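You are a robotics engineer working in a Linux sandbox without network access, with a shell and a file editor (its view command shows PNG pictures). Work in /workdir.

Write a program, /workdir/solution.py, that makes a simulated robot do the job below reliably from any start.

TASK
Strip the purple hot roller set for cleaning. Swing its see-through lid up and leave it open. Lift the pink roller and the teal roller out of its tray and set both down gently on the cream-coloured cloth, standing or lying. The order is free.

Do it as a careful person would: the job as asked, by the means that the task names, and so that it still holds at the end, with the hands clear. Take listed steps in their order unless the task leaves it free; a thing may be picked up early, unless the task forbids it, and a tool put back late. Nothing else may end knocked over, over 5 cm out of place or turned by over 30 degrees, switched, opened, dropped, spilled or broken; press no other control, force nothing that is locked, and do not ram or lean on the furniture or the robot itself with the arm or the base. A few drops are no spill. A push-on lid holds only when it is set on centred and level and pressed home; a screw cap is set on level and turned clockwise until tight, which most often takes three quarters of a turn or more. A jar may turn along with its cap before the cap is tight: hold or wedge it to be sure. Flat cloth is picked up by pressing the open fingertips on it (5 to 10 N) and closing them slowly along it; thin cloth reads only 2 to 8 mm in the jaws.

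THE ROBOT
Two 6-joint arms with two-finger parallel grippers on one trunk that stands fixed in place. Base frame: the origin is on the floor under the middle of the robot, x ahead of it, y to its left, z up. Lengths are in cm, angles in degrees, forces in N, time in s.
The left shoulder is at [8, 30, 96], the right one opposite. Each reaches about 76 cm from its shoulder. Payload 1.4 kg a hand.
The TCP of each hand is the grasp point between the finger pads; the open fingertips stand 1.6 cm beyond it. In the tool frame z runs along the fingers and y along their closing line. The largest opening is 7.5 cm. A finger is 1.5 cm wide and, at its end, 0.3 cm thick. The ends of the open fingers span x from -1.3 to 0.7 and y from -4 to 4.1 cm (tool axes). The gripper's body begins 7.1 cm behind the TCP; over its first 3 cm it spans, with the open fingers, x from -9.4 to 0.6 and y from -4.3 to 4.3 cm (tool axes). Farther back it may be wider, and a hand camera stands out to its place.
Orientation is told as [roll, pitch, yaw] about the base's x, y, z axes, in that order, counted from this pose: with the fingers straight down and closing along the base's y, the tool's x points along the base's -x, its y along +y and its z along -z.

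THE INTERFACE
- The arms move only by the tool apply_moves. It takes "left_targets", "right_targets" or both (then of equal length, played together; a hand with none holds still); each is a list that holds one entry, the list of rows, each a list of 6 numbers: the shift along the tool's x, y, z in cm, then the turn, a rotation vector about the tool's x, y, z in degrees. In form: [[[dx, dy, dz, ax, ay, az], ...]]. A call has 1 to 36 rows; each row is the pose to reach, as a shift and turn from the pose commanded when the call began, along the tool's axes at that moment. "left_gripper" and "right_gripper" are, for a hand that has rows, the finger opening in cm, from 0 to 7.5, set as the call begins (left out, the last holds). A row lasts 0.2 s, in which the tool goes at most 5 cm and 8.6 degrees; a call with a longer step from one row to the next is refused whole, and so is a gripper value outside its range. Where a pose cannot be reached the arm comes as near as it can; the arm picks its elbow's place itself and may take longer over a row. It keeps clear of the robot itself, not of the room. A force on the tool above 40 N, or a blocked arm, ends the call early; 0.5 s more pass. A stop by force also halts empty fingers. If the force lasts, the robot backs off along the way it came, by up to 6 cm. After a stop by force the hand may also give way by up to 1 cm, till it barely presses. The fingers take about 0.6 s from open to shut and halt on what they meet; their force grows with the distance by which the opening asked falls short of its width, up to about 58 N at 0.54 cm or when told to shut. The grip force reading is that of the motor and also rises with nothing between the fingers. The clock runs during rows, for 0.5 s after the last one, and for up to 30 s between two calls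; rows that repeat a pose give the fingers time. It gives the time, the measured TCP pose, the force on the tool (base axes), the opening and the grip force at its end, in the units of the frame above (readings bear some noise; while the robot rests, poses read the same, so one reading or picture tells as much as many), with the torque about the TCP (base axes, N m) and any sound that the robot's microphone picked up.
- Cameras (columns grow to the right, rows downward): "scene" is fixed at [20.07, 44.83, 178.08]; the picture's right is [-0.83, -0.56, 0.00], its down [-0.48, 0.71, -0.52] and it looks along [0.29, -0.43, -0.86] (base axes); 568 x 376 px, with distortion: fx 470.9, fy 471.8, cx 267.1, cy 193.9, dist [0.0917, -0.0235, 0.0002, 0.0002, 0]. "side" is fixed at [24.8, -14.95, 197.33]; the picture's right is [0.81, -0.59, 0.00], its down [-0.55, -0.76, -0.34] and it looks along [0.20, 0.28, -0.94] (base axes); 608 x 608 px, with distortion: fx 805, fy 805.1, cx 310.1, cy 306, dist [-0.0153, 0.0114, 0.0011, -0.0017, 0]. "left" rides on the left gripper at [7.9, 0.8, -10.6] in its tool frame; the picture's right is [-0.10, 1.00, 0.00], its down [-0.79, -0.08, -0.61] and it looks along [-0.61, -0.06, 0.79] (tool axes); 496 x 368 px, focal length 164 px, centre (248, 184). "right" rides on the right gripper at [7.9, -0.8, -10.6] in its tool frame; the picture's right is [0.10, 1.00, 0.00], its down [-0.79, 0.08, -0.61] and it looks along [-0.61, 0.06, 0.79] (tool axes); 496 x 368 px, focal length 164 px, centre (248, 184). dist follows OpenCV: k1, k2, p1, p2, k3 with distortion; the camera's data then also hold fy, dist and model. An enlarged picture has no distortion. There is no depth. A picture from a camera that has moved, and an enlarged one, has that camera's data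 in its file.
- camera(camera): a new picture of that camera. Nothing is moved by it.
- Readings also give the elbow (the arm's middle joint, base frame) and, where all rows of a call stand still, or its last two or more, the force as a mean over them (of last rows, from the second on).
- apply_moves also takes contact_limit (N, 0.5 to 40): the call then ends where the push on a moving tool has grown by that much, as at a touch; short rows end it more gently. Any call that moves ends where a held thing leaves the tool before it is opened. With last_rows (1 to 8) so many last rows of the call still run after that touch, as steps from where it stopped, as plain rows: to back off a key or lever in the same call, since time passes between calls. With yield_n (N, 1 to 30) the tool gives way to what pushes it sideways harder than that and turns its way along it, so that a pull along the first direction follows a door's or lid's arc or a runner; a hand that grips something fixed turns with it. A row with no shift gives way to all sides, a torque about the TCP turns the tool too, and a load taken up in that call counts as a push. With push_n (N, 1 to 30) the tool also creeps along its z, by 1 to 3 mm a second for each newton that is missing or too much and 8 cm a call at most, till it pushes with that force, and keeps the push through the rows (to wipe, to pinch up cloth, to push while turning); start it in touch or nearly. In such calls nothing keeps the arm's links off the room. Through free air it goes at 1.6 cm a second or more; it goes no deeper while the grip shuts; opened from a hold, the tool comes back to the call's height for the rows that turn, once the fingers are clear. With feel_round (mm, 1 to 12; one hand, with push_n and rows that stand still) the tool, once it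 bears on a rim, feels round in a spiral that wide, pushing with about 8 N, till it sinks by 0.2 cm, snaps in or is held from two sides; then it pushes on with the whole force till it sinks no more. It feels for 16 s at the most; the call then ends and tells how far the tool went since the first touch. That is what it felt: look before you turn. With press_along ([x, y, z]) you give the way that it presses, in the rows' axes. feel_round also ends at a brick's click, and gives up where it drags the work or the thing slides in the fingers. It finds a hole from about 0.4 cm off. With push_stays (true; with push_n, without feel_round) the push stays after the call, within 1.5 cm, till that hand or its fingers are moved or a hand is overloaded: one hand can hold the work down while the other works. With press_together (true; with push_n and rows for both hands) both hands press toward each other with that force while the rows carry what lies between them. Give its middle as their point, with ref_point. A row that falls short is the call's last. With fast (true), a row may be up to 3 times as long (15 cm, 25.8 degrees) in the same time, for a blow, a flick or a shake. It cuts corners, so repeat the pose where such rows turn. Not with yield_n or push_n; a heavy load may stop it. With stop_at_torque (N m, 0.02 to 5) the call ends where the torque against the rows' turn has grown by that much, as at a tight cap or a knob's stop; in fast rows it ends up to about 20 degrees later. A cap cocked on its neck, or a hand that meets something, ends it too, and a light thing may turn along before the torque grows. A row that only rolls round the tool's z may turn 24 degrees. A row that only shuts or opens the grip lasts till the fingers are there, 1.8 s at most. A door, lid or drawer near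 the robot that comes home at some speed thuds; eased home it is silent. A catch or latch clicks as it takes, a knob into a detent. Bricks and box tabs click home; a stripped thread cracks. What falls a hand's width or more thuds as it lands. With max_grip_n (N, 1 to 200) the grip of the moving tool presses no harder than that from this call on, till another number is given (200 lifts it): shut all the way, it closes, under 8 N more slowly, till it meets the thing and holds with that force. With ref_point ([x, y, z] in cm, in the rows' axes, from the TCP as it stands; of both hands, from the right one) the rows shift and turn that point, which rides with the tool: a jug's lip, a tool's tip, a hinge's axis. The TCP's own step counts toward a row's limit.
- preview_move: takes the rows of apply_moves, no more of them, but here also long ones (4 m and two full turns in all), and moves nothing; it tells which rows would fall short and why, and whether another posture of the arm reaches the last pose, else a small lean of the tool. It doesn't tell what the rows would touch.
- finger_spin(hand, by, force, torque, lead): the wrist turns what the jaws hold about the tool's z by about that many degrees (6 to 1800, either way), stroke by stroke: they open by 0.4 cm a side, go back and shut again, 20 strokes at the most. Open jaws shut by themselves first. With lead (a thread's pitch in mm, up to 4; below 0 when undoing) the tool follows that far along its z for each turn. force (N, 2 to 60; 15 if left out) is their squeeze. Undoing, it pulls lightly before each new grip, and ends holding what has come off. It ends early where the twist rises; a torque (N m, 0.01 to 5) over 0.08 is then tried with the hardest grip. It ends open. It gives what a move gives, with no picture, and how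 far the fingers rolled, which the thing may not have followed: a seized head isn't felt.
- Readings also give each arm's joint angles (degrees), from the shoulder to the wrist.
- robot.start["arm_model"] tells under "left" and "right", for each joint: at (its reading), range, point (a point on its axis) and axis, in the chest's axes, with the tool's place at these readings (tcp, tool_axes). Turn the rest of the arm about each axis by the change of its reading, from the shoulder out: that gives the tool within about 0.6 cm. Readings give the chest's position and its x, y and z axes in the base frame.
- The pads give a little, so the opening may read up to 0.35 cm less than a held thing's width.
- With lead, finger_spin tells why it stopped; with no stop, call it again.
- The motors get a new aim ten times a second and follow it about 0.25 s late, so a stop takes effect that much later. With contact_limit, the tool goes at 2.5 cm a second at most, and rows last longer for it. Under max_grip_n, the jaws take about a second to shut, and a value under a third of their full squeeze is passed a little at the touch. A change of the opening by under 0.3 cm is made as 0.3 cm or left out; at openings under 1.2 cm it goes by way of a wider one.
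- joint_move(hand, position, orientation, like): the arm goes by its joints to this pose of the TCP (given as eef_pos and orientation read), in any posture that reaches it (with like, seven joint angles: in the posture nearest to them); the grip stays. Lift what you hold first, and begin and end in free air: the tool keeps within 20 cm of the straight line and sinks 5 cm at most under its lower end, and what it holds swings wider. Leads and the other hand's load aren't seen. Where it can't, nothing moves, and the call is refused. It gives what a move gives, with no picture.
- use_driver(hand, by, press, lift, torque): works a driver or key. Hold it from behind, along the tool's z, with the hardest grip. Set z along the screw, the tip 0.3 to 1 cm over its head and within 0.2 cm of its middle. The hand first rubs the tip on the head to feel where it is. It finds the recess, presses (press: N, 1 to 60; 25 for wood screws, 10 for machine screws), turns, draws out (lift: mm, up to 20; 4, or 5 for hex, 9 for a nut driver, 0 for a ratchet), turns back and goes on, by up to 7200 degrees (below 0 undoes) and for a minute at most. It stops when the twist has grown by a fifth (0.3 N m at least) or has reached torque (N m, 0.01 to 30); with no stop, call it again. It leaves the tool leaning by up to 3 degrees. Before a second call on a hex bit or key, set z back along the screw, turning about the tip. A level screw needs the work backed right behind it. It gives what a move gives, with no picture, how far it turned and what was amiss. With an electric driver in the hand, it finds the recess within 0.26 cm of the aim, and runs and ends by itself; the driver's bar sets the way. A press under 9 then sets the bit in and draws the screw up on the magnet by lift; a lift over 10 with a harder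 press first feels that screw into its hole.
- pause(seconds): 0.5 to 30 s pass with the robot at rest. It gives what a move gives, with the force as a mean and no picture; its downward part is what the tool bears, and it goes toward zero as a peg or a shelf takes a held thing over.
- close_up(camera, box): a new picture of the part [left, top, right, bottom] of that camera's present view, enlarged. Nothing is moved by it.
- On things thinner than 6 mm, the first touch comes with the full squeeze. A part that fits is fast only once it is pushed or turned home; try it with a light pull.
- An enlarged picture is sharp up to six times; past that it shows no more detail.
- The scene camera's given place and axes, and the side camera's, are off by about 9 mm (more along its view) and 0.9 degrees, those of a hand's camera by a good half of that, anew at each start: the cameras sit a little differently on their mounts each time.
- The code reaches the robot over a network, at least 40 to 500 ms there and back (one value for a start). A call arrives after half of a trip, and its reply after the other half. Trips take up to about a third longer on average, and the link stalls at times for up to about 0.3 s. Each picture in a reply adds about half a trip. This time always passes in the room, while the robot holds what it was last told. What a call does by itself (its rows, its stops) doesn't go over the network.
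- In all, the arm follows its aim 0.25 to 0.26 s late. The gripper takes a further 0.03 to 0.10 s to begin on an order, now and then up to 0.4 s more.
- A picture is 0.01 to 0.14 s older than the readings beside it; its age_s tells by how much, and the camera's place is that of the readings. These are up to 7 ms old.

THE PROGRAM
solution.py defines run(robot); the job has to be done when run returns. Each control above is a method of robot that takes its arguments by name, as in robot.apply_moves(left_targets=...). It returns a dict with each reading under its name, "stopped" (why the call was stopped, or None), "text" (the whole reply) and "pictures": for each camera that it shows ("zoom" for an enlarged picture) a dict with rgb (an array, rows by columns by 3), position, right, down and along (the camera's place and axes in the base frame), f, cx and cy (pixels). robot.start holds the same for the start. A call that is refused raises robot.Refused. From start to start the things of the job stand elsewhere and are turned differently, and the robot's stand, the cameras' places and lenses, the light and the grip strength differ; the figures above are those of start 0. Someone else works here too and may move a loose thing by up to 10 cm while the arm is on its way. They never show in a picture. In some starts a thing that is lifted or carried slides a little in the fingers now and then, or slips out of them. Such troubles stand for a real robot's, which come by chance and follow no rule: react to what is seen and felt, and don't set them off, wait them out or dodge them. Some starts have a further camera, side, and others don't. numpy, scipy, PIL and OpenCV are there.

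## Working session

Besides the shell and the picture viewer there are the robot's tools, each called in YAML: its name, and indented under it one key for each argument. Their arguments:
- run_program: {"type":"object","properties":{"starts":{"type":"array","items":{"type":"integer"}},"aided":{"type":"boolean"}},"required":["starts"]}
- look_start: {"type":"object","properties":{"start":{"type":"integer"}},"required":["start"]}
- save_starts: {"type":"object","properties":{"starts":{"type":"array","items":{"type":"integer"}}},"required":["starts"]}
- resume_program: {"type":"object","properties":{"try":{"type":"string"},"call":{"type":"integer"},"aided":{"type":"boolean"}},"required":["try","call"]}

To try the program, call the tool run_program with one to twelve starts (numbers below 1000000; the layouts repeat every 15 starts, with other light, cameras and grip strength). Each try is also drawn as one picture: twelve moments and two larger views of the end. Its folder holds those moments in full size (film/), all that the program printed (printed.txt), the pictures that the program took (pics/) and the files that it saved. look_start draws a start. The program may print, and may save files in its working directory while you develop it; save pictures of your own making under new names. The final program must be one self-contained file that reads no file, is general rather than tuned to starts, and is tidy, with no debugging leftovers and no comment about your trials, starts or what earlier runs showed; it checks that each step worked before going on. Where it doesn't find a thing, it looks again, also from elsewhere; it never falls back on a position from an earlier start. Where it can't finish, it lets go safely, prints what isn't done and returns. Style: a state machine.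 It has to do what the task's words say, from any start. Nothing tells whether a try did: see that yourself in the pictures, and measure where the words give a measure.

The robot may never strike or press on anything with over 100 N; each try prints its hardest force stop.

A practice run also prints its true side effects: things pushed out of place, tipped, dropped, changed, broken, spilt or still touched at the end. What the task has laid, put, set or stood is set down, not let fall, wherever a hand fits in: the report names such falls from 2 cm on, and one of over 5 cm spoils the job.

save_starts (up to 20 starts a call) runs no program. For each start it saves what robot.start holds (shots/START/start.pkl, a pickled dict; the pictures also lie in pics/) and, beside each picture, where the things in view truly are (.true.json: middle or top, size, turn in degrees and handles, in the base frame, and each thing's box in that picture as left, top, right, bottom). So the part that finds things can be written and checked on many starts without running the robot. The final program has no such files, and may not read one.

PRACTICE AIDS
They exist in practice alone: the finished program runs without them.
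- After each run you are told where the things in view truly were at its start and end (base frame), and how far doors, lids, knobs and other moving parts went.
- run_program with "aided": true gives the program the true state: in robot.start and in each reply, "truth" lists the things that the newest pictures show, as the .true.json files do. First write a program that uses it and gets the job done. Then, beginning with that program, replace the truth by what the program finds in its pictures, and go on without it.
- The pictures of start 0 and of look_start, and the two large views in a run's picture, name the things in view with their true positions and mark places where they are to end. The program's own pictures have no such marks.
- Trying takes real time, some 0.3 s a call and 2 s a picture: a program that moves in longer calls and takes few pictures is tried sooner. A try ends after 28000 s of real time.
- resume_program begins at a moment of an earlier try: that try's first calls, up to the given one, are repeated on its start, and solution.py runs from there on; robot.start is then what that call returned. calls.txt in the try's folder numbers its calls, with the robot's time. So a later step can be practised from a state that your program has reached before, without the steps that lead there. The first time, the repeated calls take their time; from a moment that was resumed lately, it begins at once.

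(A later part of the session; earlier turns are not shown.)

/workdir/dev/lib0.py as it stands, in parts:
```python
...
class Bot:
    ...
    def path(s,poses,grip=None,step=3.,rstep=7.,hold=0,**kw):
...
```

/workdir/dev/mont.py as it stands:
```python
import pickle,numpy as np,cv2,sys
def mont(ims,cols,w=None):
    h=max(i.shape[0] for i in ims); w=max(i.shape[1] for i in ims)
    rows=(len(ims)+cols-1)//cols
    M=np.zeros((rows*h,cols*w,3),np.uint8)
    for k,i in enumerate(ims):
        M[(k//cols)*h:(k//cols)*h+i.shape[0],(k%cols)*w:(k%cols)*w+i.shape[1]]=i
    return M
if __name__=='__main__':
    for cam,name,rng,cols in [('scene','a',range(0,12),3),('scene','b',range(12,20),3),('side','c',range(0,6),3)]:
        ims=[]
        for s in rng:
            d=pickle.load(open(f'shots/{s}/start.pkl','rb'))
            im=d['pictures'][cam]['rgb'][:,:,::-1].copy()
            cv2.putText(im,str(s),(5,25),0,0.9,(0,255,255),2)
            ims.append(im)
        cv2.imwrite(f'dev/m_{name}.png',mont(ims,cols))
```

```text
go [ 38.2  11.  101.3] [  0 -58   0] -> t 8.3 [38.3, 10.59, 101.75] [-0.1, -58.9, -1.0] F [-2.1, 3.5, -1.5] w 7.51 0.0 q [43.4, -10.5, 0.0, 121.5, 18.2, 125.2, 25.2] None
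go [43.2 11.  98.3] [  0 -58   0] -> t 10.2 [43.01, 11.23, 98.31] [0.5, -57.7, 0.3] F [-3.1, 3.4, -1.2] w 7.51 0.0 q [36.9, -0.9, 0.0, 120.4, 9.1, 121.1, 22.1] None
go [45.7 11.  97.3] [  0 -58   0] -> t 11.6 [45.71, 10.95, 97.32] [0.2, -58.0, -0.2] F [-3.1, 2.1, -0.6] w 7.51 0.1 q [34.3, 4.3, 0.0, 117.9, 4.8, 118.6, 19.8] None
go [45.7 11.  97.3] [  0 -58   0] -> t 13.5 [45.75, 10.99, 97.34] [0.0, -58.0, 0.0] F [-3.9, 1.4, 0.0] w 5.4 0.0 q [34.2, 4.3, 0.0, 117.9, 4.9, 118.5, 19.8] None

start 6: the program ran to its end; ended at 14 s after 16 calls; force stops 0; side effects: none; picture: runs/006_start6/film.png
truly, at the start (base frame, cm): hot roller lid middle [57.9, 11.0, 100.7], turned to -0.0 degrees (shut 0.0, open 95.0); hair roller middle [59.3, 15.2, 99.1], turned 117.0 degrees; cotton handkerchief middle [48.7, -17.7, 90.1], its own corners [[62.9, -31.5, 90.1], [62.7, -5.5, 90.2], [36.2, -5.0, 90.1], [36.4, -31.0, 90.5]], 100% lying open; hair roller middle [61.3, 4.4, 99.1], turned -36.0 degrees; blue washcloth middle [51.8, 40.1, 90.3], its own corners [[66.2, 30.2, 90.3], [62.1, 53.7, 90.3], [38.2, 49.8, 90.3], [42.4, 26.2, 90.4]], 100% lying open; hot roller set power switch middle [50.1, 4.5, 92.8], turned to -24.0 degrees (shut -24.0, open 24.0); hot roller set middle [58.0, 11.0, 94.2], turned -90.0 degrees; spin dryer power switch middle [60.1, 54.5, 110.6], turned to -24.0 degrees (shut -24.0, open 24.0); counter scale tare button middle [72.4, 26.5, 91.9], slid to -0.0 (shut 0.0, open 0.2)
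truly, at the end (base frame, cm): hot roller lid middle [57.9, 11.0, 100.7], turned to -0.0 degrees (shut 0.0, open 95.0); hair roller middle [59.3, 15.2, 99.1], turned 117.0 degrees; cotton handkerchief middle [48.7, -17.7, 90.1], its own corners [[62.9, -31.5, 90.1], [62.7, -5.5, 90.2], [36.2, -5.0, 90.1], [36.4, -31.0, 90.5]], 100% lying open; hair roller middle [61.3, 4.4, 99.1], turned -36.0 degrees; hot roller set power switch middle [50.1, 4.5, 92.8], turned to -24.0 degrees (shut -24.0, open 24.0); hot roller set middle [58.0, 11.0, 94.2], turned -90.0 degrees; blue washcloth middle [51.8, 40.1, 90.3], its own corners [[66.2, 30.2, 90.3], [62.1, 53.7, 90.3], [38.2, 49.8, 90.3], [42.4, 26.2, 90.4]], 100% lying open; counter scale tare button middle [72.4, 26.5, 91.9], slid to -0.0 (shut 0.0, open 0.2); folding counter side top drawer middle [53.6, -10.8, 74.2], slid to 0.0 (shut 0.0, open 36.0); hot roller set cord middle [77.8, 0.6, 90.7]; hot roller set plug middle [82.0, 5.6, 91.4], turned 109.0 degrees; counter scale middle [81.0, 32.0, 90.9], turned -90.0 degrees; steam iron heat dial middle [75.0, -21.5, 97.9], turned to 0.0 degrees (shut 0.0, open 270.0); steam iron middle [75.0, -20.0, 97.6], turned -90.0 degrees
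truly, parts that move: hot roller lid turns from 0 (shut) to 95 (open) degrees: -0 at the start, -0 to -0 on the way, -0 at the end; hot roller set power switch turns from -24 (shut) to 24 (open) degrees: -24 at the start, -24 to -24 on the way, -24 at the end; spin dryer power switch turns from -24 (shut) to 24 (open) degrees: -24 at the start, -24 to -24 on the way, -24 at the end; counter scale tare button slides from 0 (shut) to 2 (open) mm: -0 at the start, -0 to -0 on the way, -0 at the end; folding counter side top drawer slides from 0 (shut) to 360 (open) mm: 0 at the start, 0 to 0 on the way, 0 at the end; steam iron heat dial turns from 0 (shut) to 270 (open) degrees: 0 at the start, 0 to 0 on the way, 0 at the end
go [ 33  36 104] [  0 -60  15] -> t 2.9 [33.1, 35.91, 104.17] [0.3, -59.7, 14.4] F [0.6, -1.0, 2.6] w 7.49 0.0 q [-10.3, -41.8, 0.0, 135.4, 26.7, 93.9, 2.1] None
go [ 37.2  20.  102.3] [  0 -58 -20] -> t 6.3 [36.92, 20.33, 101.75] [0.2, -57.6, -19.4] F [-2.2, 2.2, -1.2] w 7.49 0.1 q [16.3, -28.9, 0.0, 134.4, 16.9, 87.6, -1.6] None
go [ 38.2  11.  101.3] [  0 -58   0] -> t 8.5 [38.33, 10.89, 101.67] [-0.6, -58.7, -0.2] F [-2.1, 3.2, -1.5] w 7.49 0.1 q [42.8, -10.8, 0.0, 121.8, 18.3, 124.8, 25.4] None
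go [43.2 11.  98.3] [  0 -58   0] -> t 10.2 [42.94, 11.05, 98.16] [0.4, -57.7, 0.2] F [-3.4, 1.4, -0.8] w 7.49 0.1 q [37.1, -0.8, 0.0, 120.6, 8.8, 121.2, 22.2] None
go [45.7 11.  97.3] [  0 -58   0] -> t 11.7 [45.75, 11.01, 97.31] [0.0, -57.9, 0.1] F [-3.1, 0.8, -0.3] w 7.49 0.2 q [34.2, 4.4, 0.0, 117.9, 4.9, 118.5, 19.9] None
go [45.7 11.  97.3] [  0 -58   0] -> t 13.7 [45.78, 11.0, 97.36] [0.4, -58.1, -0.5] F [-2.0, 1.4, 0.8] w 5.41 0.1 q [34.2, 4.4, 0.0, 117.9, 4.8, 118.5, 19.5] None

start 7: the program ran to its end; ended at 13 s after 16 calls; force stops 0; side effects: none; picture: runs/006_start7/film.png
truly, at the start (base frame, cm): hot roller lid middle [57.9, 16.0, 100.7], turned to -0.0 degrees (shut 0.0, open 95.0); hair roller middle [56.6, 17.5, 99.1], turned -54.0 degrees; cotton handkerchief middle [48.7, -12.7, 90.1], its own corners [[62.9, -26.5, 90.1], [62.7, -0.5, 90.2], [36.2, 0.0, 90.1], [36.4, -26.0, 90.5]], 100% lying open; hair roller middle [56.2, 23.8, 99.1], turned 0.0 degrees; blue washcloth middle [51.8, 45.1, 90.3], its own corners [[66.2, 35.2, 90.3], [62.1, 58.7, 90.3], [38.2, 54.8, 90.3], [42.4, 31.2, 90.4]], 100% lying open; spin dryer power switch middle [60.1, 59.5, 110.6], turned to -24.0 degrees (shut -24.0, open 24.0); folding counter side top drawer middle [53.6, -5.8, 74.2], slid to 0.0 (shut 0.0, open 36.0); catch cup middle [45.0, 82.0, 94.3], turned 90.0 degrees; steam iron middle [75.0, -15.0, 97.6], turned -90.0 degrees; steam iron heat dial middle [75.0, -16.5, 97.9], turned to 0.0 degrees (shut 0.0, open 270.0)
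truly, at the end (base frame, cm): hot roller lid middle [57.9, 16.0, 100.7], turned to -0.0 degrees (shut 0.0, open 95.0); hair roller middle [56.6, 17.5, 99.1], turned -54.0 degrees; cotton handkerchief middle [48.7, -12.7, 90.1], its own corners [[62.9, -26.5, 90.1], [62.7, -0.5, 90.2], [36.2, 0.0, 90.1], [36.4, -26.0, 90.5]], 100% lying open; hair roller middle [56.2, 23.8, 99.1], turned 0.0 degrees; hot roller set power switch middle [50.1, 9.5, 92.8], turned to -24.0 degrees (shut -24.0, open 24.0); hot roller set middle [58.0, 16.0, 94.2], turned -90.0 degrees; blue washcloth middle [51.8, 45.1, 90.3], its own corners [[66.2, 35.2, 90.3], [62.1, 58.7, 90.3], [38.2, 54.8, 90.3], [42.4, 31.2, 90.4]], 100% lying open; counter scale tare button middle [72.4, 31.5, 91.9], slid to -0.0 (shut 0.0, open 0.2); folding counter side top drawer middle [53.6, -5.8, 74.2], slid to 0.0 (shut 0.0, open 36.0); hot roller set cord middle [77.8, 5.6, 90.7]; hot roller set plug middle [82.0, 10.6, 91.4], turned 109.0 degrees; counter scale middle [81.0, 37.0, 90.9], turned -90.0 degrees; steam iron heat dial middle [75.0, -16.5, 97.9], turned to 0.0 degrees (shut 0.0, open 270.0); steam iron middle [75.0, -15.0, 97.6], turned -90.0 degrees
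truly, parts that move: hot roller lid turns from 0 (shut) to 95 (open) degrees: -0 at the start, -0 to -0 on the way, -0 at the end; spin dryer power switch turns from -24 (shut) to 24 (open) degrees: -24 at the start, -24 to -24 on the way, -24 at the end; folding counter side top drawer slides from 0 (shut) to 360 (open) mm: 0 at the start, 0 to 0 on the way, 0 at the end; steam iron heat dial turns from 0 (shut) to 270 (open) degrees: 0 at the start, 0 to 0 on the way, 0 at the end; hot roller set power switch turns from -24 (shut) to 24 (open) degrees: -24 at the start, -24 to -24 on the way, -24 at the end; counter scale tare button slides from 0 (shut) to 2 (open) mm: -0 at the start, -0 to -0 on the way, -0 at the end
go [ 33  36 104] [  0 -60  15] -> t 2.8 [32.93, 36.02, 104.15] [-0.1, -59.8, 14.9] F [0.5, 1.2, 2.1] w 7.49 0.1 q [-10.9, -42.3, 0.0, 135.8, 26.8, 93.4, 2.0] None
go [ 37.2  25.  102.3] [  0 -58 -20] -> t 5.7 [37.02, 25.16, 101.78] [-0.5, -57.4, -18.7] F [-2.9, 1.3, -2.5] w 7.49 0.0 q [2.7, -30.3, 0.0, 134.6, 19.4, 76.0, -8.8] None
go [ 38.2  16.  101.3] [  0 -58   0] -> t 7.8 [38.29, 15.94, 101.61] [0.4, -59.2, -1.1] F [-2.0, 3.5, -2.9] w 7.49 0.0 q [34.5, -18.8, 0.0, 128.8, 15.6, 118.6, 18.7] None
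go [43.2 16.  98.3] [  0 -58   0] -> t 9.4 [42.91, 15.96, 98.13] [-0.2, -57.3, 0.3] F [-3.3, 0.7, -1.6] w 7.49 0.1 q [29.1, -7.1, 0.0, 126.9, 6.5, 114.2, 16.9] None
go [45.7 16.  97.3] [  0 -58   0] -> t 10.8 [45.61, 16.05, 97.29] [0.3, -57.8, 0.1] F [-3.0, 1.0, -0.1] w 7.49 0.1 q [26.8, -1.4, 0.0, 124.2, 2.5, 112.8, 15.2] None
go [45.7 16.  97.3] [  0 -58   0] -> t 12.6 [45.76, 15.98, 97.34] [0.0, -57.9, 0.0] F [-3.5, 0.9, -1.0] w 5.41 0.1 q [26.6, -1.3, 0.0, 124.1, 2.2, 112.3, 14.9] None

start 8: the program ran to its end; ended at 17 s after 16 calls; force stops 0; side effects: none; picture: runs/006_start8/film.png
truly, at the start (base frame, cm): hot roller lid middle [57.9, 6.0, 100.7], turned to -0.0 degrees (shut 0.0, open 95.0); hair roller middle [55.5, 8.1, 99.1], turned 152.0 degrees; cotton handkerchief middle [48.7, -22.7, 90.1], its own corners [[62.9, -36.5, 90.1], [62.7, -10.5, 90.2], [36.2, -10.0, 90.1], [36.4, -36.0, 90.5]], 100% lying open; hair roller middle [61.7, 2.9, 99.1], turned 83.0 degrees; blue washcloth middle [51.8, 35.1, 90.3], its own corners [[66.2, 25.2, 90.3], [62.1, 48.7, 90.3], [38.2, 44.8, 90.3], [42.4, 21.2, 90.4]], 100% lying open; spin dryer power switch middle [60.1, 49.5, 110.6], turned to -24.0 degrees (shut -24.0, open 24.0); hot roller set power switch middle [50.1, -0.5, 92.8], turned to -24.0 degrees (shut -24.0, open 24.0); hot roller set middle [58.0, 6.0, 94.2], turned -90.0 degrees; counter scale tare button middle [72.4, 21.5, 91.9], slid to -0.0 (shut 0.0, open 0.2)
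truly, at the end (base frame, cm): hot roller lid middle [57.9, 6.0, 100.7], turned to -0.0 degrees (shut 0.0, open 95.0); hair roller middle [55.5, 8.1, 99.1], turned 152.0 degrees; cotton handkerchief middle [48.7, -22.7, 90.1], its own corners [[62.9, -36.5, 90.1], [62.7, -10.5, 90.2], [36.2, -10.0, 90.1], [36.4, -36.0, 90.5]], 100% lying open; hair roller middle [61.7, 2.9, 99.1], turned 83.0 degrees; hot roller set power switch middle [50.1, -0.5, 92.8], turned to -24.0 degrees (shut -24.0, open 24.0); hot roller set middle [58.0, 6.0, 94.2], turned -90.0 degrees; blue washcloth middle [51.8, 35.1, 90.3], its own corners [[66.2, 25.2, 90.3], [62.1, 48.7, 90.3], [38.2, 44.8, 90.3], [42.4, 21.2, 90.4]], 100% lying open; counter scale tare button middle [72.4, 21.5, 91.9], slid to -0.0 (shut 0.0, open 0.2); folding counter side top drawer middle [53.6, -15.8, 74.2], slid to 0.0 (shut 0.0, open 36.0); hot roller set cord middle [77.8, -4.4, 90.7]; hot roller set plug middle [82.0, 0.6, 91.4], turned 109.0 degrees; counter scale middle [81.0, 27.0, 90.9], turned -90.0 degrees; steam iron heat dial middle [75.0, -26.5, 97.9], turned to 0.0 degrees (shut 0.0, open 270.0); steam iron middle [75.0, -25.0, 97.6], turned -90.0 degrees
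truly, parts that move: hot roller lid turns from 0 (shut) to 95 (open) degrees: -0 at the start, -0 to -0 on the way, -0 at the end; spin dryer power switch turns from -24 (shut) to 24 (open) degrees: -24 at the start, -24 to -24 on the way, -24 at the end; hot roller set power switch turns from -24 (shut) to 24 (open) degrees: -24 at the start, -24 to -24 on the way, -24 at the end; counter scale tare button slides from 0 (shut) to 2 (open) mm: -0 at the start, -0 to -0 on the way, -0 at the end; folding counter side top drawer slides from 0 (shut) to 360 (open) mm: 0 at the start, 0 to 0 on the way, 0 at the end; steam iron heat dial turns from 0 (shut) to 270 (open) degrees: 0 at the start, 0 to 0 on the way, 0 at the end
go [ 33  36 104] [  0 -60  15] -> t 2.9 [32.99, 35.88, 104.1] [0.7, -59.7, 14.1] F [1.5, 0.7, 2.4] w 7.5 0.0 q [-10.1, -42.2, 0.0, 135.8, 26.8, 94.2, 2.0] None
go [ 37.2  15.  102.3] [  0 -58 -20] -> t 8.0 [37.11, 15.52, 101.87] [0.0, -57.8, -18.9] F [-2.2, 1.6, -1.8] w 7.5 0.1 q [28.0, -23.9, 0.0, 131.6, 14.8, 97.7, 4.9] None
go [ 38.2   6.  101.3] [  0 -58   0] -> t 10.4 [38.21, 5.71, 101.79] [-0.9, -58.6, -0.4] F [-1.2, 3.9, -1.2] w 7.5 0.1 q [49.7, -2.4, 0.0, 113.4, 21.5, 129.6, 30.8] None
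go [43.2  6.  98.3] [  0 -58   0] -> t 12.7 [42.87, 6.2, 98.19] [0.4, -57.7, 0.2] F [-4.0, 1.4, -0.3] w 7.5 0.0 q [43.6, 6.2, 0.0, 112.6, 12.6, 126.2, 27.3] None
go [45.7  6.  97.3] [  0 -58   0] -> t 14.6 [45.61, 6.05, 97.27] [0.2, -58.1, -0.1] F [-3.7, 2.8, -0.4] w 7.5 0.0 q [40.8, 10.7, 0.0, 110.2, 8.6, 123.7, 24.5] None
go [45.7  6.  97.3] [  0 -58   0] -> t 16.8 [45.89, 5.75, 97.44] [-0.1, -58.2, 0.1] F [-3.0, 2.2, -1.3] w 5.4 0.0 q [40.8, 11.3, 0.0, 109.1, 8.8, 123.7, 24.5] None

start 9: the program ran to its end; ended at 16 s after 16 calls; force stops 0; side effects: none; picture: runs/006_start9/film.png
truly, at the start (base frame, cm): hot roller lid middle [57.9, 11.0, 100.7], turned to -0.0 degrees (shut 0.0, open 95.0); hair roller middle [54.9, 12.5, 99.1], turned 34.0 degrees; cotton handkerchief middle [48.7, -17.7, 90.1], its own corners [[62.9, -31.5, 90.1], [62.7, -5.5, 90.2], [36.2, -5.0, 90.1], [36.4, -31.0, 90.5]], 100% lying open; hair roller middle [61.1, 6.4, 99.1], turned 12.0 degrees; blue washcloth middle [51.8, 40.1, 90.3], its own corners [[66.2, 30.2, 90.3], [62.1, 53.7, 90.3], [38.2, 49.8, 90.3], [42.4, 26.2, 90.4]], 100% lying open; hot roller set power switch middle [50.1, 4.5, 92.8], turned to -24.0 degrees (shut -24.0, open 24.0); hot roller set middle [58.0, 11.0, 94.2], turned -90.0 degrees; spin dryer power switch middle [60.1, 54.5, 110.6], turned to -24.0 degrees (shut -24.0, open 24.0); counter scale tare button middle [72.4, 26.5, 91.9], slid to -0.0 (shut 0.0, open 0.2)
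truly, at the end (base frame, cm): hot roller lid middle [57.9, 11.0, 100.7], turned to -0.0 degrees (shut 0.0, open 95.0); hair roller middle [54.9, 12.5, 99.1], turned 34.0 degrees; cotton handkerchief middle [48.7, -17.7, 90.1], its own corners [[62.9, -31.5, 90.1], [62.7, -5.5, 90.2], [36.2, -5.0, 90.1], [36.4, -31.0, 90.5]], 100% lying open; hair roller middle [61.1, 6.4, 99.1], turned 12.0 degrees; hot roller set power switch middle [50.1, 4.5, 92.8], turned to -24.0 degrees (shut -24.0, open 24.0); hot roller set middle [58.0, 11.0, 94.2], turned -90.0 degrees; blue washcloth middle [51.8, 40.1, 90.3], its own corners [[66.2, 30.2, 90.3], [62.1, 53.7, 90.3], [38.2, 49.8, 90.3], [42.4, 26.2, 90.4]], 100% lying open; counter scale tare button middle [72.4, 26.5, 91.9], slid to -0.0 (shut 0.0, open 0.2); folding counter side top drawer middle [53.6, -10.8, 74.2], slid to 0.0 (shut 0.0, open 36.0); hot roller set cord middle [77.8, 0.6, 90.7]; hot roller set plug middle [82.0, 5.6, 91.4], turned 109.0 degrees; counter scale middle [81.0, 32.0, 90.9], turned -90.0 degrees; steam iron heat dial middle [75.0, -21.5, 97.9], turned to 0.0 degrees (shut 0.0, open 270.0); steam iron middle [75.0, -20.0, 97.6], turned -90.0 degrees
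truly, parts that move: hot roller lid turns from 0 (shut) to 95 (open) degrees: -0 at the start, -0 to -0 on the way, -0 at the end; hot roller set power switch turns from -24 (shut) to 24 (open) degrees: -24 at the start, -24 to -24 on the way, -24 at the end; spin dryer power switch turns from -24 (shut) to 24 (open) degrees: -24 at the start, -24 to -24 on the way, -24 at the end; counter scale tare button slides from 0 (shut) to 2 (open) mm: -0 at the start, -0 to -0 on the way, -0 at the end; folding counter side top drawer slides from 0 (shut) to 360 (open) mm: 0 at the start, 0 to 0 on the way, 0 at the end; steam iron heat dial turns from 0 (shut) to 270 (open) degrees: 0 at the start, 0 to 0 on the way, 0 at the end
go [ 33  36 104] [  0 -60  15] -> t 2.9 [33.11, 35.9, 104.21] [0.0, -59.8, 14.6] F [2.2, -0.1, 2.6] w 7.5 0.1 q [-10.5, -41.7, 0.0, 135.4, 26.6, 93.6, 2.1] None
go [ 37.2  20.  102.3] [  0 -58 -20] -> t 7.2 [37.08, 20.32, 101.76] [0.3, -57.3, -19.5] F [-2.0, 0.7, -2.1] w 7.5 0.0 q [16.4, -28.2, 0.0, 133.9, 17.1, 87.7, -1.7] None
go [ 38.2  11.  101.3] [  0 -58   0] -> t 9.4 [38.28, 10.82, 101.68] [-1.0, -59.1, 0.3] F [-2.2, 2.7, -2.1] w 7.5 0.0 q [43.1, -10.9, 0.0, 122.2, 17.7, 125.2, 25.6] None
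go [43.2 11.  98.3] [  0 -58   0] -> t 11.4 [42.77, 11.17, 98.07] [0.9, -57.5, -0.4] F [-3.8, 1.4, -1.9] w 7.5 0.0 q [37.2, -1.1, 0.0, 121.0, 9.0, 121.2, 22.1] None
go [45.7 11.  97.3] [  0 -58   0] -> t 13.3 [45.69, 10.91, 97.43] [0.4, -57.7, -0.3] F [-2.7, 2.1, -0.5] w 7.5 0.1 q [34.4, 4.4, 0.0, 117.3, 5.8, 118.6, 19.9] None
go [45.7 11.  97.3] [  0 -58   0] -> t 15.5 [46.07, 10.8, 97.75] [-1.2, -58.7, 1.1] F [0.0, -0.8, 1.8] w 5.4 0.0 q [34.1, 4.4, 0.0, 117.4, 4.4, 118.4, 19.9] None

start 10: the program ran to its end; ended at 18 s after 17 calls; force stops 0; side effects: none; picture: runs/006_start10/film.png
truly, at the start (base frame, cm): hot roller lid middle [62.9, 11.0, 100.7], turned to -0.0 degrees (shut 0.0, open 95.0); hair roller middle [61.0, 16.4, 99.1], turned 62.0 degrees; cotton handkerchief middle [53.7, -17.7, 90.1], its own corners [[67.9, -31.5, 90.1], [67.7, -5.5, 90.2], [41.2, -5.0, 90.1], [41.4, -31.0, 90.5]], 100% lying open; hair roller middle [60.6, 3.6, 99.1], turned 29.0 degrees; blue washcloth middle [56.8, 40.1, 90.3], its own corners [[71.2, 30.2, 90.3], [67.1, 53.7, 90.3], [43.2, 49.8, 90.3], [47.4, 26.2, 90.4]], 100% lying open; hot roller set power switch middle [55.1, 4.5, 92.8], turned to -24.0 degrees (shut -24.0, open 24.0); folding counter side top drawer middle [58.6, -10.8, 74.2], slid to 0.0 (shut 0.0, open 36.0); hot roller set middle [63.0, 11.0, 94.2], turned -90.0 degrees; folding counter cupboard right door middle [41.8, 35.9, 47.5], turned to 0.0 degrees (shut 0.0, open 105.0)
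truly, at the end (base frame, cm): hot roller lid middle [62.9, 11.0, 100.7], turned to -0.0 degrees (shut 0.0, open 95.0); hair roller middle [61.0, 16.4, 99.1], turned 62.0 degrees; cotton handkerchief middle [53.7, -17.7, 90.1], its own corners [[67.9, -31.5, 90.1], [67.7, -5.5, 90.2], [41.2, -5.0, 90.1], [41.4, -31.0, 90.5]], 100% lying open; hair roller middle [60.6, 3.6, 99.1], turned 29.0 degrees; hot roller set power switch middle [55.1, 4.5, 92.8], turned to -24.0 degrees (shut -24.0, open 24.0); hot roller set middle [63.0, 11.0, 94.2], turned -90.0 degrees; blue washcloth middle [56.8, 40.1, 90.3], its own corners [[71.2, 30.2, 90.3], [67.1, 53.7, 90.3], [43.2, 49.8, 90.3], [47.4, 26.2, 90.4]], 100% lying open; counter scale tare button middle [77.4, 26.5, 91.9], slid to -0.0 (shut 0.0, open 0.2); folding counter side top drawer middle [58.6, -10.8, 74.2], slid to 0.0 (shut 0.0, open 36.0); hot roller set cord middle [82.8, 0.6, 90.7]; hot roller set plug middle [87.0, 5.6, 91.4], turned 109.0 degrees; counter scale middle [86.0, 32.0, 90.9], turned -90.0 degrees; steam iron heat dial middle [80.0, -21.5, 97.9], turned to 0.0 degrees (shut 0.0, open 270.0); steam iron middle [80.0, -20.0, 97.6], turned -90.0 degrees
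truly, parts that move: hot roller lid turns from 0 (shut) to 95 (open) degrees: -0 at the start, -0 to -0 on the way, -0 at the end; hot roller set power switch turns from -24 (shut) to 24 (open) degrees: -24 at the start, -24 to -24 on the way, -24 at the end; folding counter side top drawer slides from 0 (shut) to 360 (open) mm: 0 at the start, 0 to 0 on the way, 0 at the end; folding counter cupboard right door turns from 0 (shut) to 105 (open) degrees: 0 at the start, 0 to 0 on the way, 0 at the end; spin dryer power switch turns from -24 (shut) to 24 (open) degrees: -24 at the start, -24 to -24 on the way, -24 at the end; counter scale tare button slides from 0 (shut) to 2 (open) mm: -0 at the start, -0 to -0 on the way, -0 at the end; steam iron heat dial turns from 0 (shut) to 270 (open) degrees: 0 at the start, 0 to 0 on the way, 0 at the end
go [ 28.6  30.3 103. ] [  0 -10   0] -> t 1.7 [28.63, 30.36, 102.55] [0.3, -9.2, 0.1] F [1.4, -2.1, -1.1] w 7.49 0.0 q [-0.6, -7.9, 0.0, 100.6, 78.1, 90.2, -0.5] None
go [ 33  36 104] [  0 -60  15] -> t 4.5 [33.0, 35.73, 104.62] [-0.4, -60.4, 14.7] F [1.3, -0.3, 1.4] w 7.49 0.0 q [-10.4, -42.6, 0.0, 135.2, 27.0, 93.3, 2.1] None
go [ 42.2  20.  102.3] [  0 -58 -20] -> t 8.9 [41.99, 20.64, 102.0] [-0.3, -57.8, -18.3] F [-2.6, 1.6, -1.2] w 7.49 0.1 q [12.6, -17.2, 0.0, 127.1, 12.5, 84.9, -3.0] None
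go [ 43.2  11.  101.3] [  0 -58   0] -> t 11.3 [43.29, 10.6, 101.6] [-0.5, -58.8, -0.8] F [-2.7, 3.7, -1.8] w 7.49 0.2 q [36.9, -2.5, 0.0, 115.3, 13.8, 119.8, 20.6] None
go [48.2 11.  98.3] [  0 -58   0] -> t 13.2 [47.94, 11.04, 98.09] [0.7, -57.6, -0.1] F [-4.0, 1.9, -0.3] w 7.49 0.0 q [32.3, 8.0, 0.0, 111.7, 7.5, 117.4, 18.8] None
go [50.7 11.  97.3] [  0 -58   0] -> t 15.0 [50.74, 10.99, 97.27] [-0.2, -57.9, 0.2] F [-3.4, 1.6, -0.8] w 7.49 0.0 q [29.9, 13.2, 0.0, 107.9, 4.8, 115.0, 17.2] None
go [50.7 11.  97.3] [  0 -58   0] -> t 17.1 [50.85, 11.0, 97.38] [0.0, -58.2, -0.1] F [-3.2, 1.3, -0.4] w 5.38 0.0 q [29.9, 13.2, 0.0, 107.9, 4.5, 115.0, 16.8] None

start 12: the program ran to its end; ended at 22 s after 17 calls; force stops 0; side effects: none; picture: runs/006_start12/film.png
truly, at the start (base frame, cm): hot roller lid middle [62.9, 6.0, 100.7], turned to -0.0 degrees (shut 0.0, open 95.0); hair roller middle [65.3, 6.6, 99.1], turned 173.0 degrees; cotton handkerchief middle [53.7, -22.7, 90.1], its own corners [[67.9, -36.5, 90.1], [67.7, -10.5, 90.2], [41.2, -10.0, 90.1], [41.4, -36.0, 90.5]], 100% lying open; hair roller middle [59.2, 2.0, 99.1], turned 111.0 degrees; blue washcloth middle [56.8, 35.1, 90.3], its own corners [[71.2, 25.2, 90.3], [67.1, 48.7, 90.3], [43.2, 44.8, 90.3], [47.4, 21.2, 90.4]], 100% lying open; folding counter side top drawer middle [58.6, -15.8, 74.2], slid to 0.0 (shut 0.0, open 36.0); hot roller set power switch middle [55.1, -0.5, 92.8], turned to -24.0 degrees (shut -24.0, open 24.0); hot roller set middle [63.0, 6.0, 94.2], turned -90.0 degrees; folding counter cupboard right door middle [41.8, 30.9, 47.5], turned to 0.0 degrees (shut 0.0, open 105.0)
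truly, at the end (base frame, cm): hot roller lid middle [62.9, 6.0, 100.7], turned to -0.0 degrees (shut 0.0, open 95.0); hair roller middle [65.3, 6.6, 99.1], turned 173.0 degrees; cotton handkerchief middle [53.7, -22.7, 90.1], its own corners [[67.9, -36.5, 90.1], [67.7, -10.5, 90.2], [41.2, -10.0, 90.1], [41.4, -36.0, 90.5]], 100% lying open; hair roller middle [59.2, 2.0, 99.1], turned 111.0 degrees; hot roller set power switch middle [55.1, -0.5, 92.8], turned to -24.0 degrees (shut -24.0, open 24.0); hot roller set middle [63.0, 6.0, 94.2], turned -90.0 degrees; blue washcloth middle [56.8, 35.1, 90.3], its own corners [[71.2, 25.2, 90.3], [67.1, 48.7, 90.3], [43.2, 44.8, 90.3], [47.4, 21.2, 90.4]], 100% lying open; counter scale tare button middle [77.4, 21.5, 91.9], slid to -0.0 (shut 0.0, open 0.2); folding counter side top drawer middle [58.6, -15.8, 74.2], slid to 0.0 (shut 0.0, open 36.0); hot roller set cord middle [82.8, -4.4, 90.7]; hot roller set plug middle [87.0, 0.6, 91.4], turned 109.0 degrees; counter scale middle [86.0, 27.0, 90.9], turned -90.0 degrees; steam iron heat dial middle [80.0, -26.5, 97.9], turned to 0.0 degrees (shut 0.0, open 270.0); steam iron middle [80.0, -25.0, 97.6], turned -90.0 degrees
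truly, parts that move: hot roller lid turns from 0 (shut) to 95 (open) degrees: -0 at the start, -0 to -0 on the way, -0 at the end; folding counter side top drawer slides from 0 (shut) to 360 (open) mm: 0 at the start, 0 to 0 on the way, 0 at the end; hot roller set power switch turns from -24 (shut) to 24 (open) degrees: -24 at the start, -24 to -24 on the way, -24 at the end; folding counter cupboard right door turns from 0 (shut) to 105 (open) degrees: 0 at the start, 0 to 0 on the way, 0 at the end; spin dryer power switch turns from -24 (shut) to 24 (open) degrees: -24 at the start, -24 to -24 on the way, -24 at the end; counter scale tare button slides from 0 (shut) to 2 (open) mm: -0 at the start, -0 to -0 on the way, -0 at the end; steam iron heat dial turns from 0 (shut) to 270 (open) degrees: 0 at the start, 0 to 0 on the way, 0 at the end
go [ 28.3  30.2 103. ] [  0 -10   0] -> t 1.8 [28.4, 30.06, 102.67] [0.2, -9.7, -0.2] F [4.1, 1.0, 2.5] w 7.5 0.1 q [0.0, -8.7, 0.0, 101.1, 78.0, 90.2, -0.2] None
go [ 33  36 104] [  0 -60  15] -> t 4.7 [32.65, 36.08, 104.53] [0.1, -60.0, 14.8] F [1.1, -1.0, 1.6] w 7.5 0.1 q [-11.2, -43.0, 0.0, 135.2, 27.7, 93.2, 1.8] None
go [ 42.2  15.  102.3] [  0 -58 -20] -> t 10.8 [42.06, 15.52, 101.84] [-0.4, -57.8, -18.7] F [-2.9, 2.6, -2.0] w 7.5 0.1 q [23.0, -13.4, 0.0, 124.7, 10.9, 93.2, 2.3] None
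go [ 43.2   6.  101.3] [  0 -58   0] -> t 13.6 [43.42, 5.8, 101.93] [-0.5, -59.1, -0.6] F [-3.8, 4.5, -2.8] w 7.5 0.1 q [43.3, 4.7, 0.0, 106.8, 17.4, 125.2, 25.2] None
go [48.2  6.  98.3] [  0 -58   0] -> t 16.2 [47.89, 5.9, 98.2] [0.7, -57.3, -0.2] F [-3.8, 2.0, -1.8] w 7.5 0.1 q [38.7, 14.5, 0.0, 102.9, 12.3, 122.2, 23.5] None
go [50.7  6.  97.3] [  0 -58   0] -> t 18.3 [50.42, 6.01, 97.23] [-0.2, -57.7, 0.4] F [-4.3, 2.6, -0.1] w 7.5 0.0 q [36.3, 18.6, 0.0, 100.4, 9.1, 120.1, 21.6] None
go [50.7  6.  97.3] [  0 -58   0] -> t 20.9 [50.88, 5.86, 97.36] [-0.2, -58.3, 0.1] F [-3.3, 1.9, 0.4] w 5.41 0.0 q [36.1, 19.2, 0.0, 99.7, 8.4, 120.0, 21.0] None

start 14: the program ran to its end; ended at 19 s after 16 calls; force stops 0; side effects: none; picture: runs/006_start14/film.png
truly, at the start (base frame, cm): hot roller lid middle [57.9, 11.0, 100.7], turned to -0.0 degrees (shut 0.0, open 95.0); hair roller middle [56.8, 4.4, 99.1], turned -8.0 degrees; cotton handkerchief middle [48.7, -17.7, 90.1], its own corners [[62.9, -31.5, 90.1], [62.7, -5.5, 90.2], [36.2, -5.0, 90.1], [36.4, -31.0, 90.5]], 100% lying open; hair roller middle [58.6, 9.9, 99.1], turned -57.0 degrees; blue washcloth middle [51.8, 40.1, 90.3], its own corners [[66.2, 30.2, 90.3], [62.1, 53.7, 90.3], [38.2, 49.8, 90.3], [42.4, 26.2, 90.4]], 100% lying open; hot roller set power switch middle [50.1, 4.5, 92.8], turned to -24.0 degrees (shut -24.0, open 24.0); hot roller set middle [58.0, 11.0, 94.2], turned -90.0 degrees; spin dryer power switch middle [60.1, 54.5, 110.6], turned to -24.0 degrees (shut -24.0, open 24.0)
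truly, at the end (base frame, cm): hot roller lid middle [57.9, 11.0, 100.7], turned to -0.0 degrees (shut 0.0, open 95.0); hair roller middle [56.8, 4.4, 99.1], turned -8.0 degrees; cotton handkerchief middle [48.7, -17.7, 90.1], its own corners [[62.9, -31.5, 90.1], [62.7, -5.5, 90.2], [36.2, -5.0, 90.1], [36.4, -31.0, 90.5]], 100% lying open; hair roller middle [58.6, 9.9, 99.1], turned -57.0 degrees; hot roller set power switch middle [50.1, 4.5, 92.8], turned to -24.0 degrees (shut -24.0, open 24.0); hot roller set middle [58.0, 11.0, 94.2], turned -90.0 degrees; blue washcloth middle [51.8, 40.1, 90.3], its own corners [[66.2, 30.2, 90.3], [62.1, 53.7, 90.3], [38.2, 49.8, 90.3], [42.4, 26.2, 90.4]], 100% lying open; counter scale tare button middle [72.4, 26.5, 91.9], slid to -0.0 (shut 0.0, open 0.2); folding counter side top drawer middle [53.6, -10.8, 74.2], slid to 0.0 (shut 0.0, open 36.0); hot roller set cord middle [77.8, 0.6, 90.7]; hot roller set plug middle [82.0, 5.6, 91.4], turned 109.0 degrees; counter scale middle [81.0, 32.0, 90.9], turned -90.0 degrees; steam iron heat dial middle [75.0, -21.5, 97.9], turned to 0.0 degrees (shut 0.0, open 270.0); steam iron middle [75.0, -20.0, 97.6], turned -90.0 degrees
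truly, parts that move: hot roller lid turns from 0 (shut) to 95 (open) degrees: -0 at the start, -0 to -0 on the way, -0 at the end; hot roller set power switch turns from -24 (shut) to 24 (open) degrees: -24 at the start, -24 to -24 on the way, -24 at the end; spin dryer power switch turns from -24 (shut) to 24 (open) degrees: -24 at the start, -24 to -24 on the way, -24 at the end; counter scale tare button slides from 0 (shut) to 2 (open) mm: -0 at the start, -0 to -0 on the way, -0 at the end; folding counter side top drawer slides from 0 (shut) to 360 (open) mm: 0 at the start, 0 to 0 on the way, 0 at the end; steam iron heat dial turns from 0 (shut) to 270 (open) degrees: 0 at the start, 0 to 0 on the way, 0 at the end
go [ 33  36 104] [  0 -60  15] -> t 2.9 [33.0, 36.0, 104.23] [0.2, -59.6, 14.2] F [1.1, -0.8, 2.4] w 7.49 0.0 q [-11.0, -41.9, 0.0, 135.3, 27.0, 93.0, 1.6] None
go [ 37.2  20.  102.3] [  0 -58 -20] -> t 8.4 [37.08, 20.3, 101.75] [0.1, -57.5, -18.8] F [-2.0, 1.4, -2.4] w 7.49 0.1 q [16.6, -28.4, 0.0, 134.1, 16.8, 88.2, -1.2] None
go [ 38.2  11.  101.3] [  0 -58   0] -> t 11.1 [38.52, 10.88, 101.57] [-1.0, -59.1, 0.0] F [-1.5, 3.4, -1.9] w 7.49 0.1 q [42.6, -10.8, 0.0, 122.4, 16.9, 124.5, 24.9] None
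go [43.2 11.  98.3] [  0 -58   0] -> t 13.4 [42.69, 11.18, 98.2] [0.4, -57.5, 0.0] F [-2.5, 1.8, -1.2] w 7.49 0.1 q [37.1, -1.4, 0.0, 121.1, 9.1, 120.9, 22.2] None
go [45.7 11.  97.3] [  0 -58   0] -> t 15.6 [45.65, 10.89, 97.43] [0.8, -57.9, -0.6] F [-3.7, 1.2, -0.6] w 7.49 0.2 q [34.5, 4.4, 0.0, 117.4, 5.5, 118.9, 19.8] None
go [45.7 11.  97.3] [  0 -58   0] -> t 18.1 [46.04, 10.72, 97.66] [-0.8, -58.7, 0.5] F [0.6, -1.4, 0.2] w 5.4 0.1 q [34.2, 4.5, 0.0, 117.5, 4.1, 118.3, 19.6] None
```

```bash
cd /workdir; cat > dev/t4.py <<'E'
import sys; sys.path.insert(0,'dev')
from lib0 import *
from mont import mont
import glob
def M(rgb):
    a=cv2.GaussianBlur(rgb.astype(np.float32),(0,0),1.0); return (a[...,0]+a[...,2]-2*a[...,1])/(a.sum(-1)+30)
ims=[]
for s in (1,3,5,6,7,8,9,10,12,14):
    log=pickle.load(open(f'runs/006_start{s}/log.pkl','rb'))
    P=[r['pictures']['zoom'] for t,k,r in log if t.endswith('close_up')]
    sc=[r['pictures']['scene'] for t,k,r in log if t.endswith('camera') and 'scene' in r['pictures']][0]
    print(s,[np.round(np.percentile(M(p['rgb']),[10,50,90]),2).tolist() for p in (sc,P[0],P[4])])
    if s in (3,7,8,10):
      for p in (sc,P[4]):
        m=np.clip(128+M(p['rgb'])*400,0,255).astype(np.uint8)
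        ims+= [cv2.resize(p['rgb'][:,:,::-1],(420,300),interpolation=cv2.INTER_AREA),cv2.resize(cv2.applyColorMap(m,cv2.COLORMAP_JET),(420,300),interpolation=cv2.INTER_AREA)]
cv2.imwrite('dev/v.png',mont(ims,4))
E
python3 dev/t4.py
```

```text
1 [[-0.03, -0.02, -0.0], [-0.03, -0.02, -0.0], [-0.03, -0.02, 0.09]]
3 [[-0.03, -0.02, -0.01], [-0.04, -0.03, -0.02], [-0.04, -0.03, 0.08]]
5 [[-0.02, -0.01, 0.01], [-0.03, -0.02, -0.01], [-0.03, -0.02, 0.08]]
6 [[-0.03, -0.01, -0.0], [-0.01, -0.0, 0.01], [-0.01, -0.0, 0.1]]
7 [[-0.03, -0.02, 0.0], [-0.0, 0.01, 0.03], [-0.0, 0.01, 0.11]]
8 [[-0.02, -0.02, -0.0], [-0.02, -0.01, -0.0], [-0.02, -0.01, 0.09]]
9 [[-0.01, -0.0, 0.01], [-0.01, -0.0, 0.01], [-0.01, -0.0, 0.1]]
10 [[-0.0, 0.01, 0.02], [-0.02, -0.01, 0.0], [-0.02, -0.01, 0.1]]
12 [[-0.04, -0.03, -0.01], [-0.02, -0.02, -0.01], [-0.03, -0.02, 0.09]]
14 [[-0.02, -0.01, 0.01], [-0.01, -0.0, 0.02], [-0.01, 0.0, 0.1]]
```

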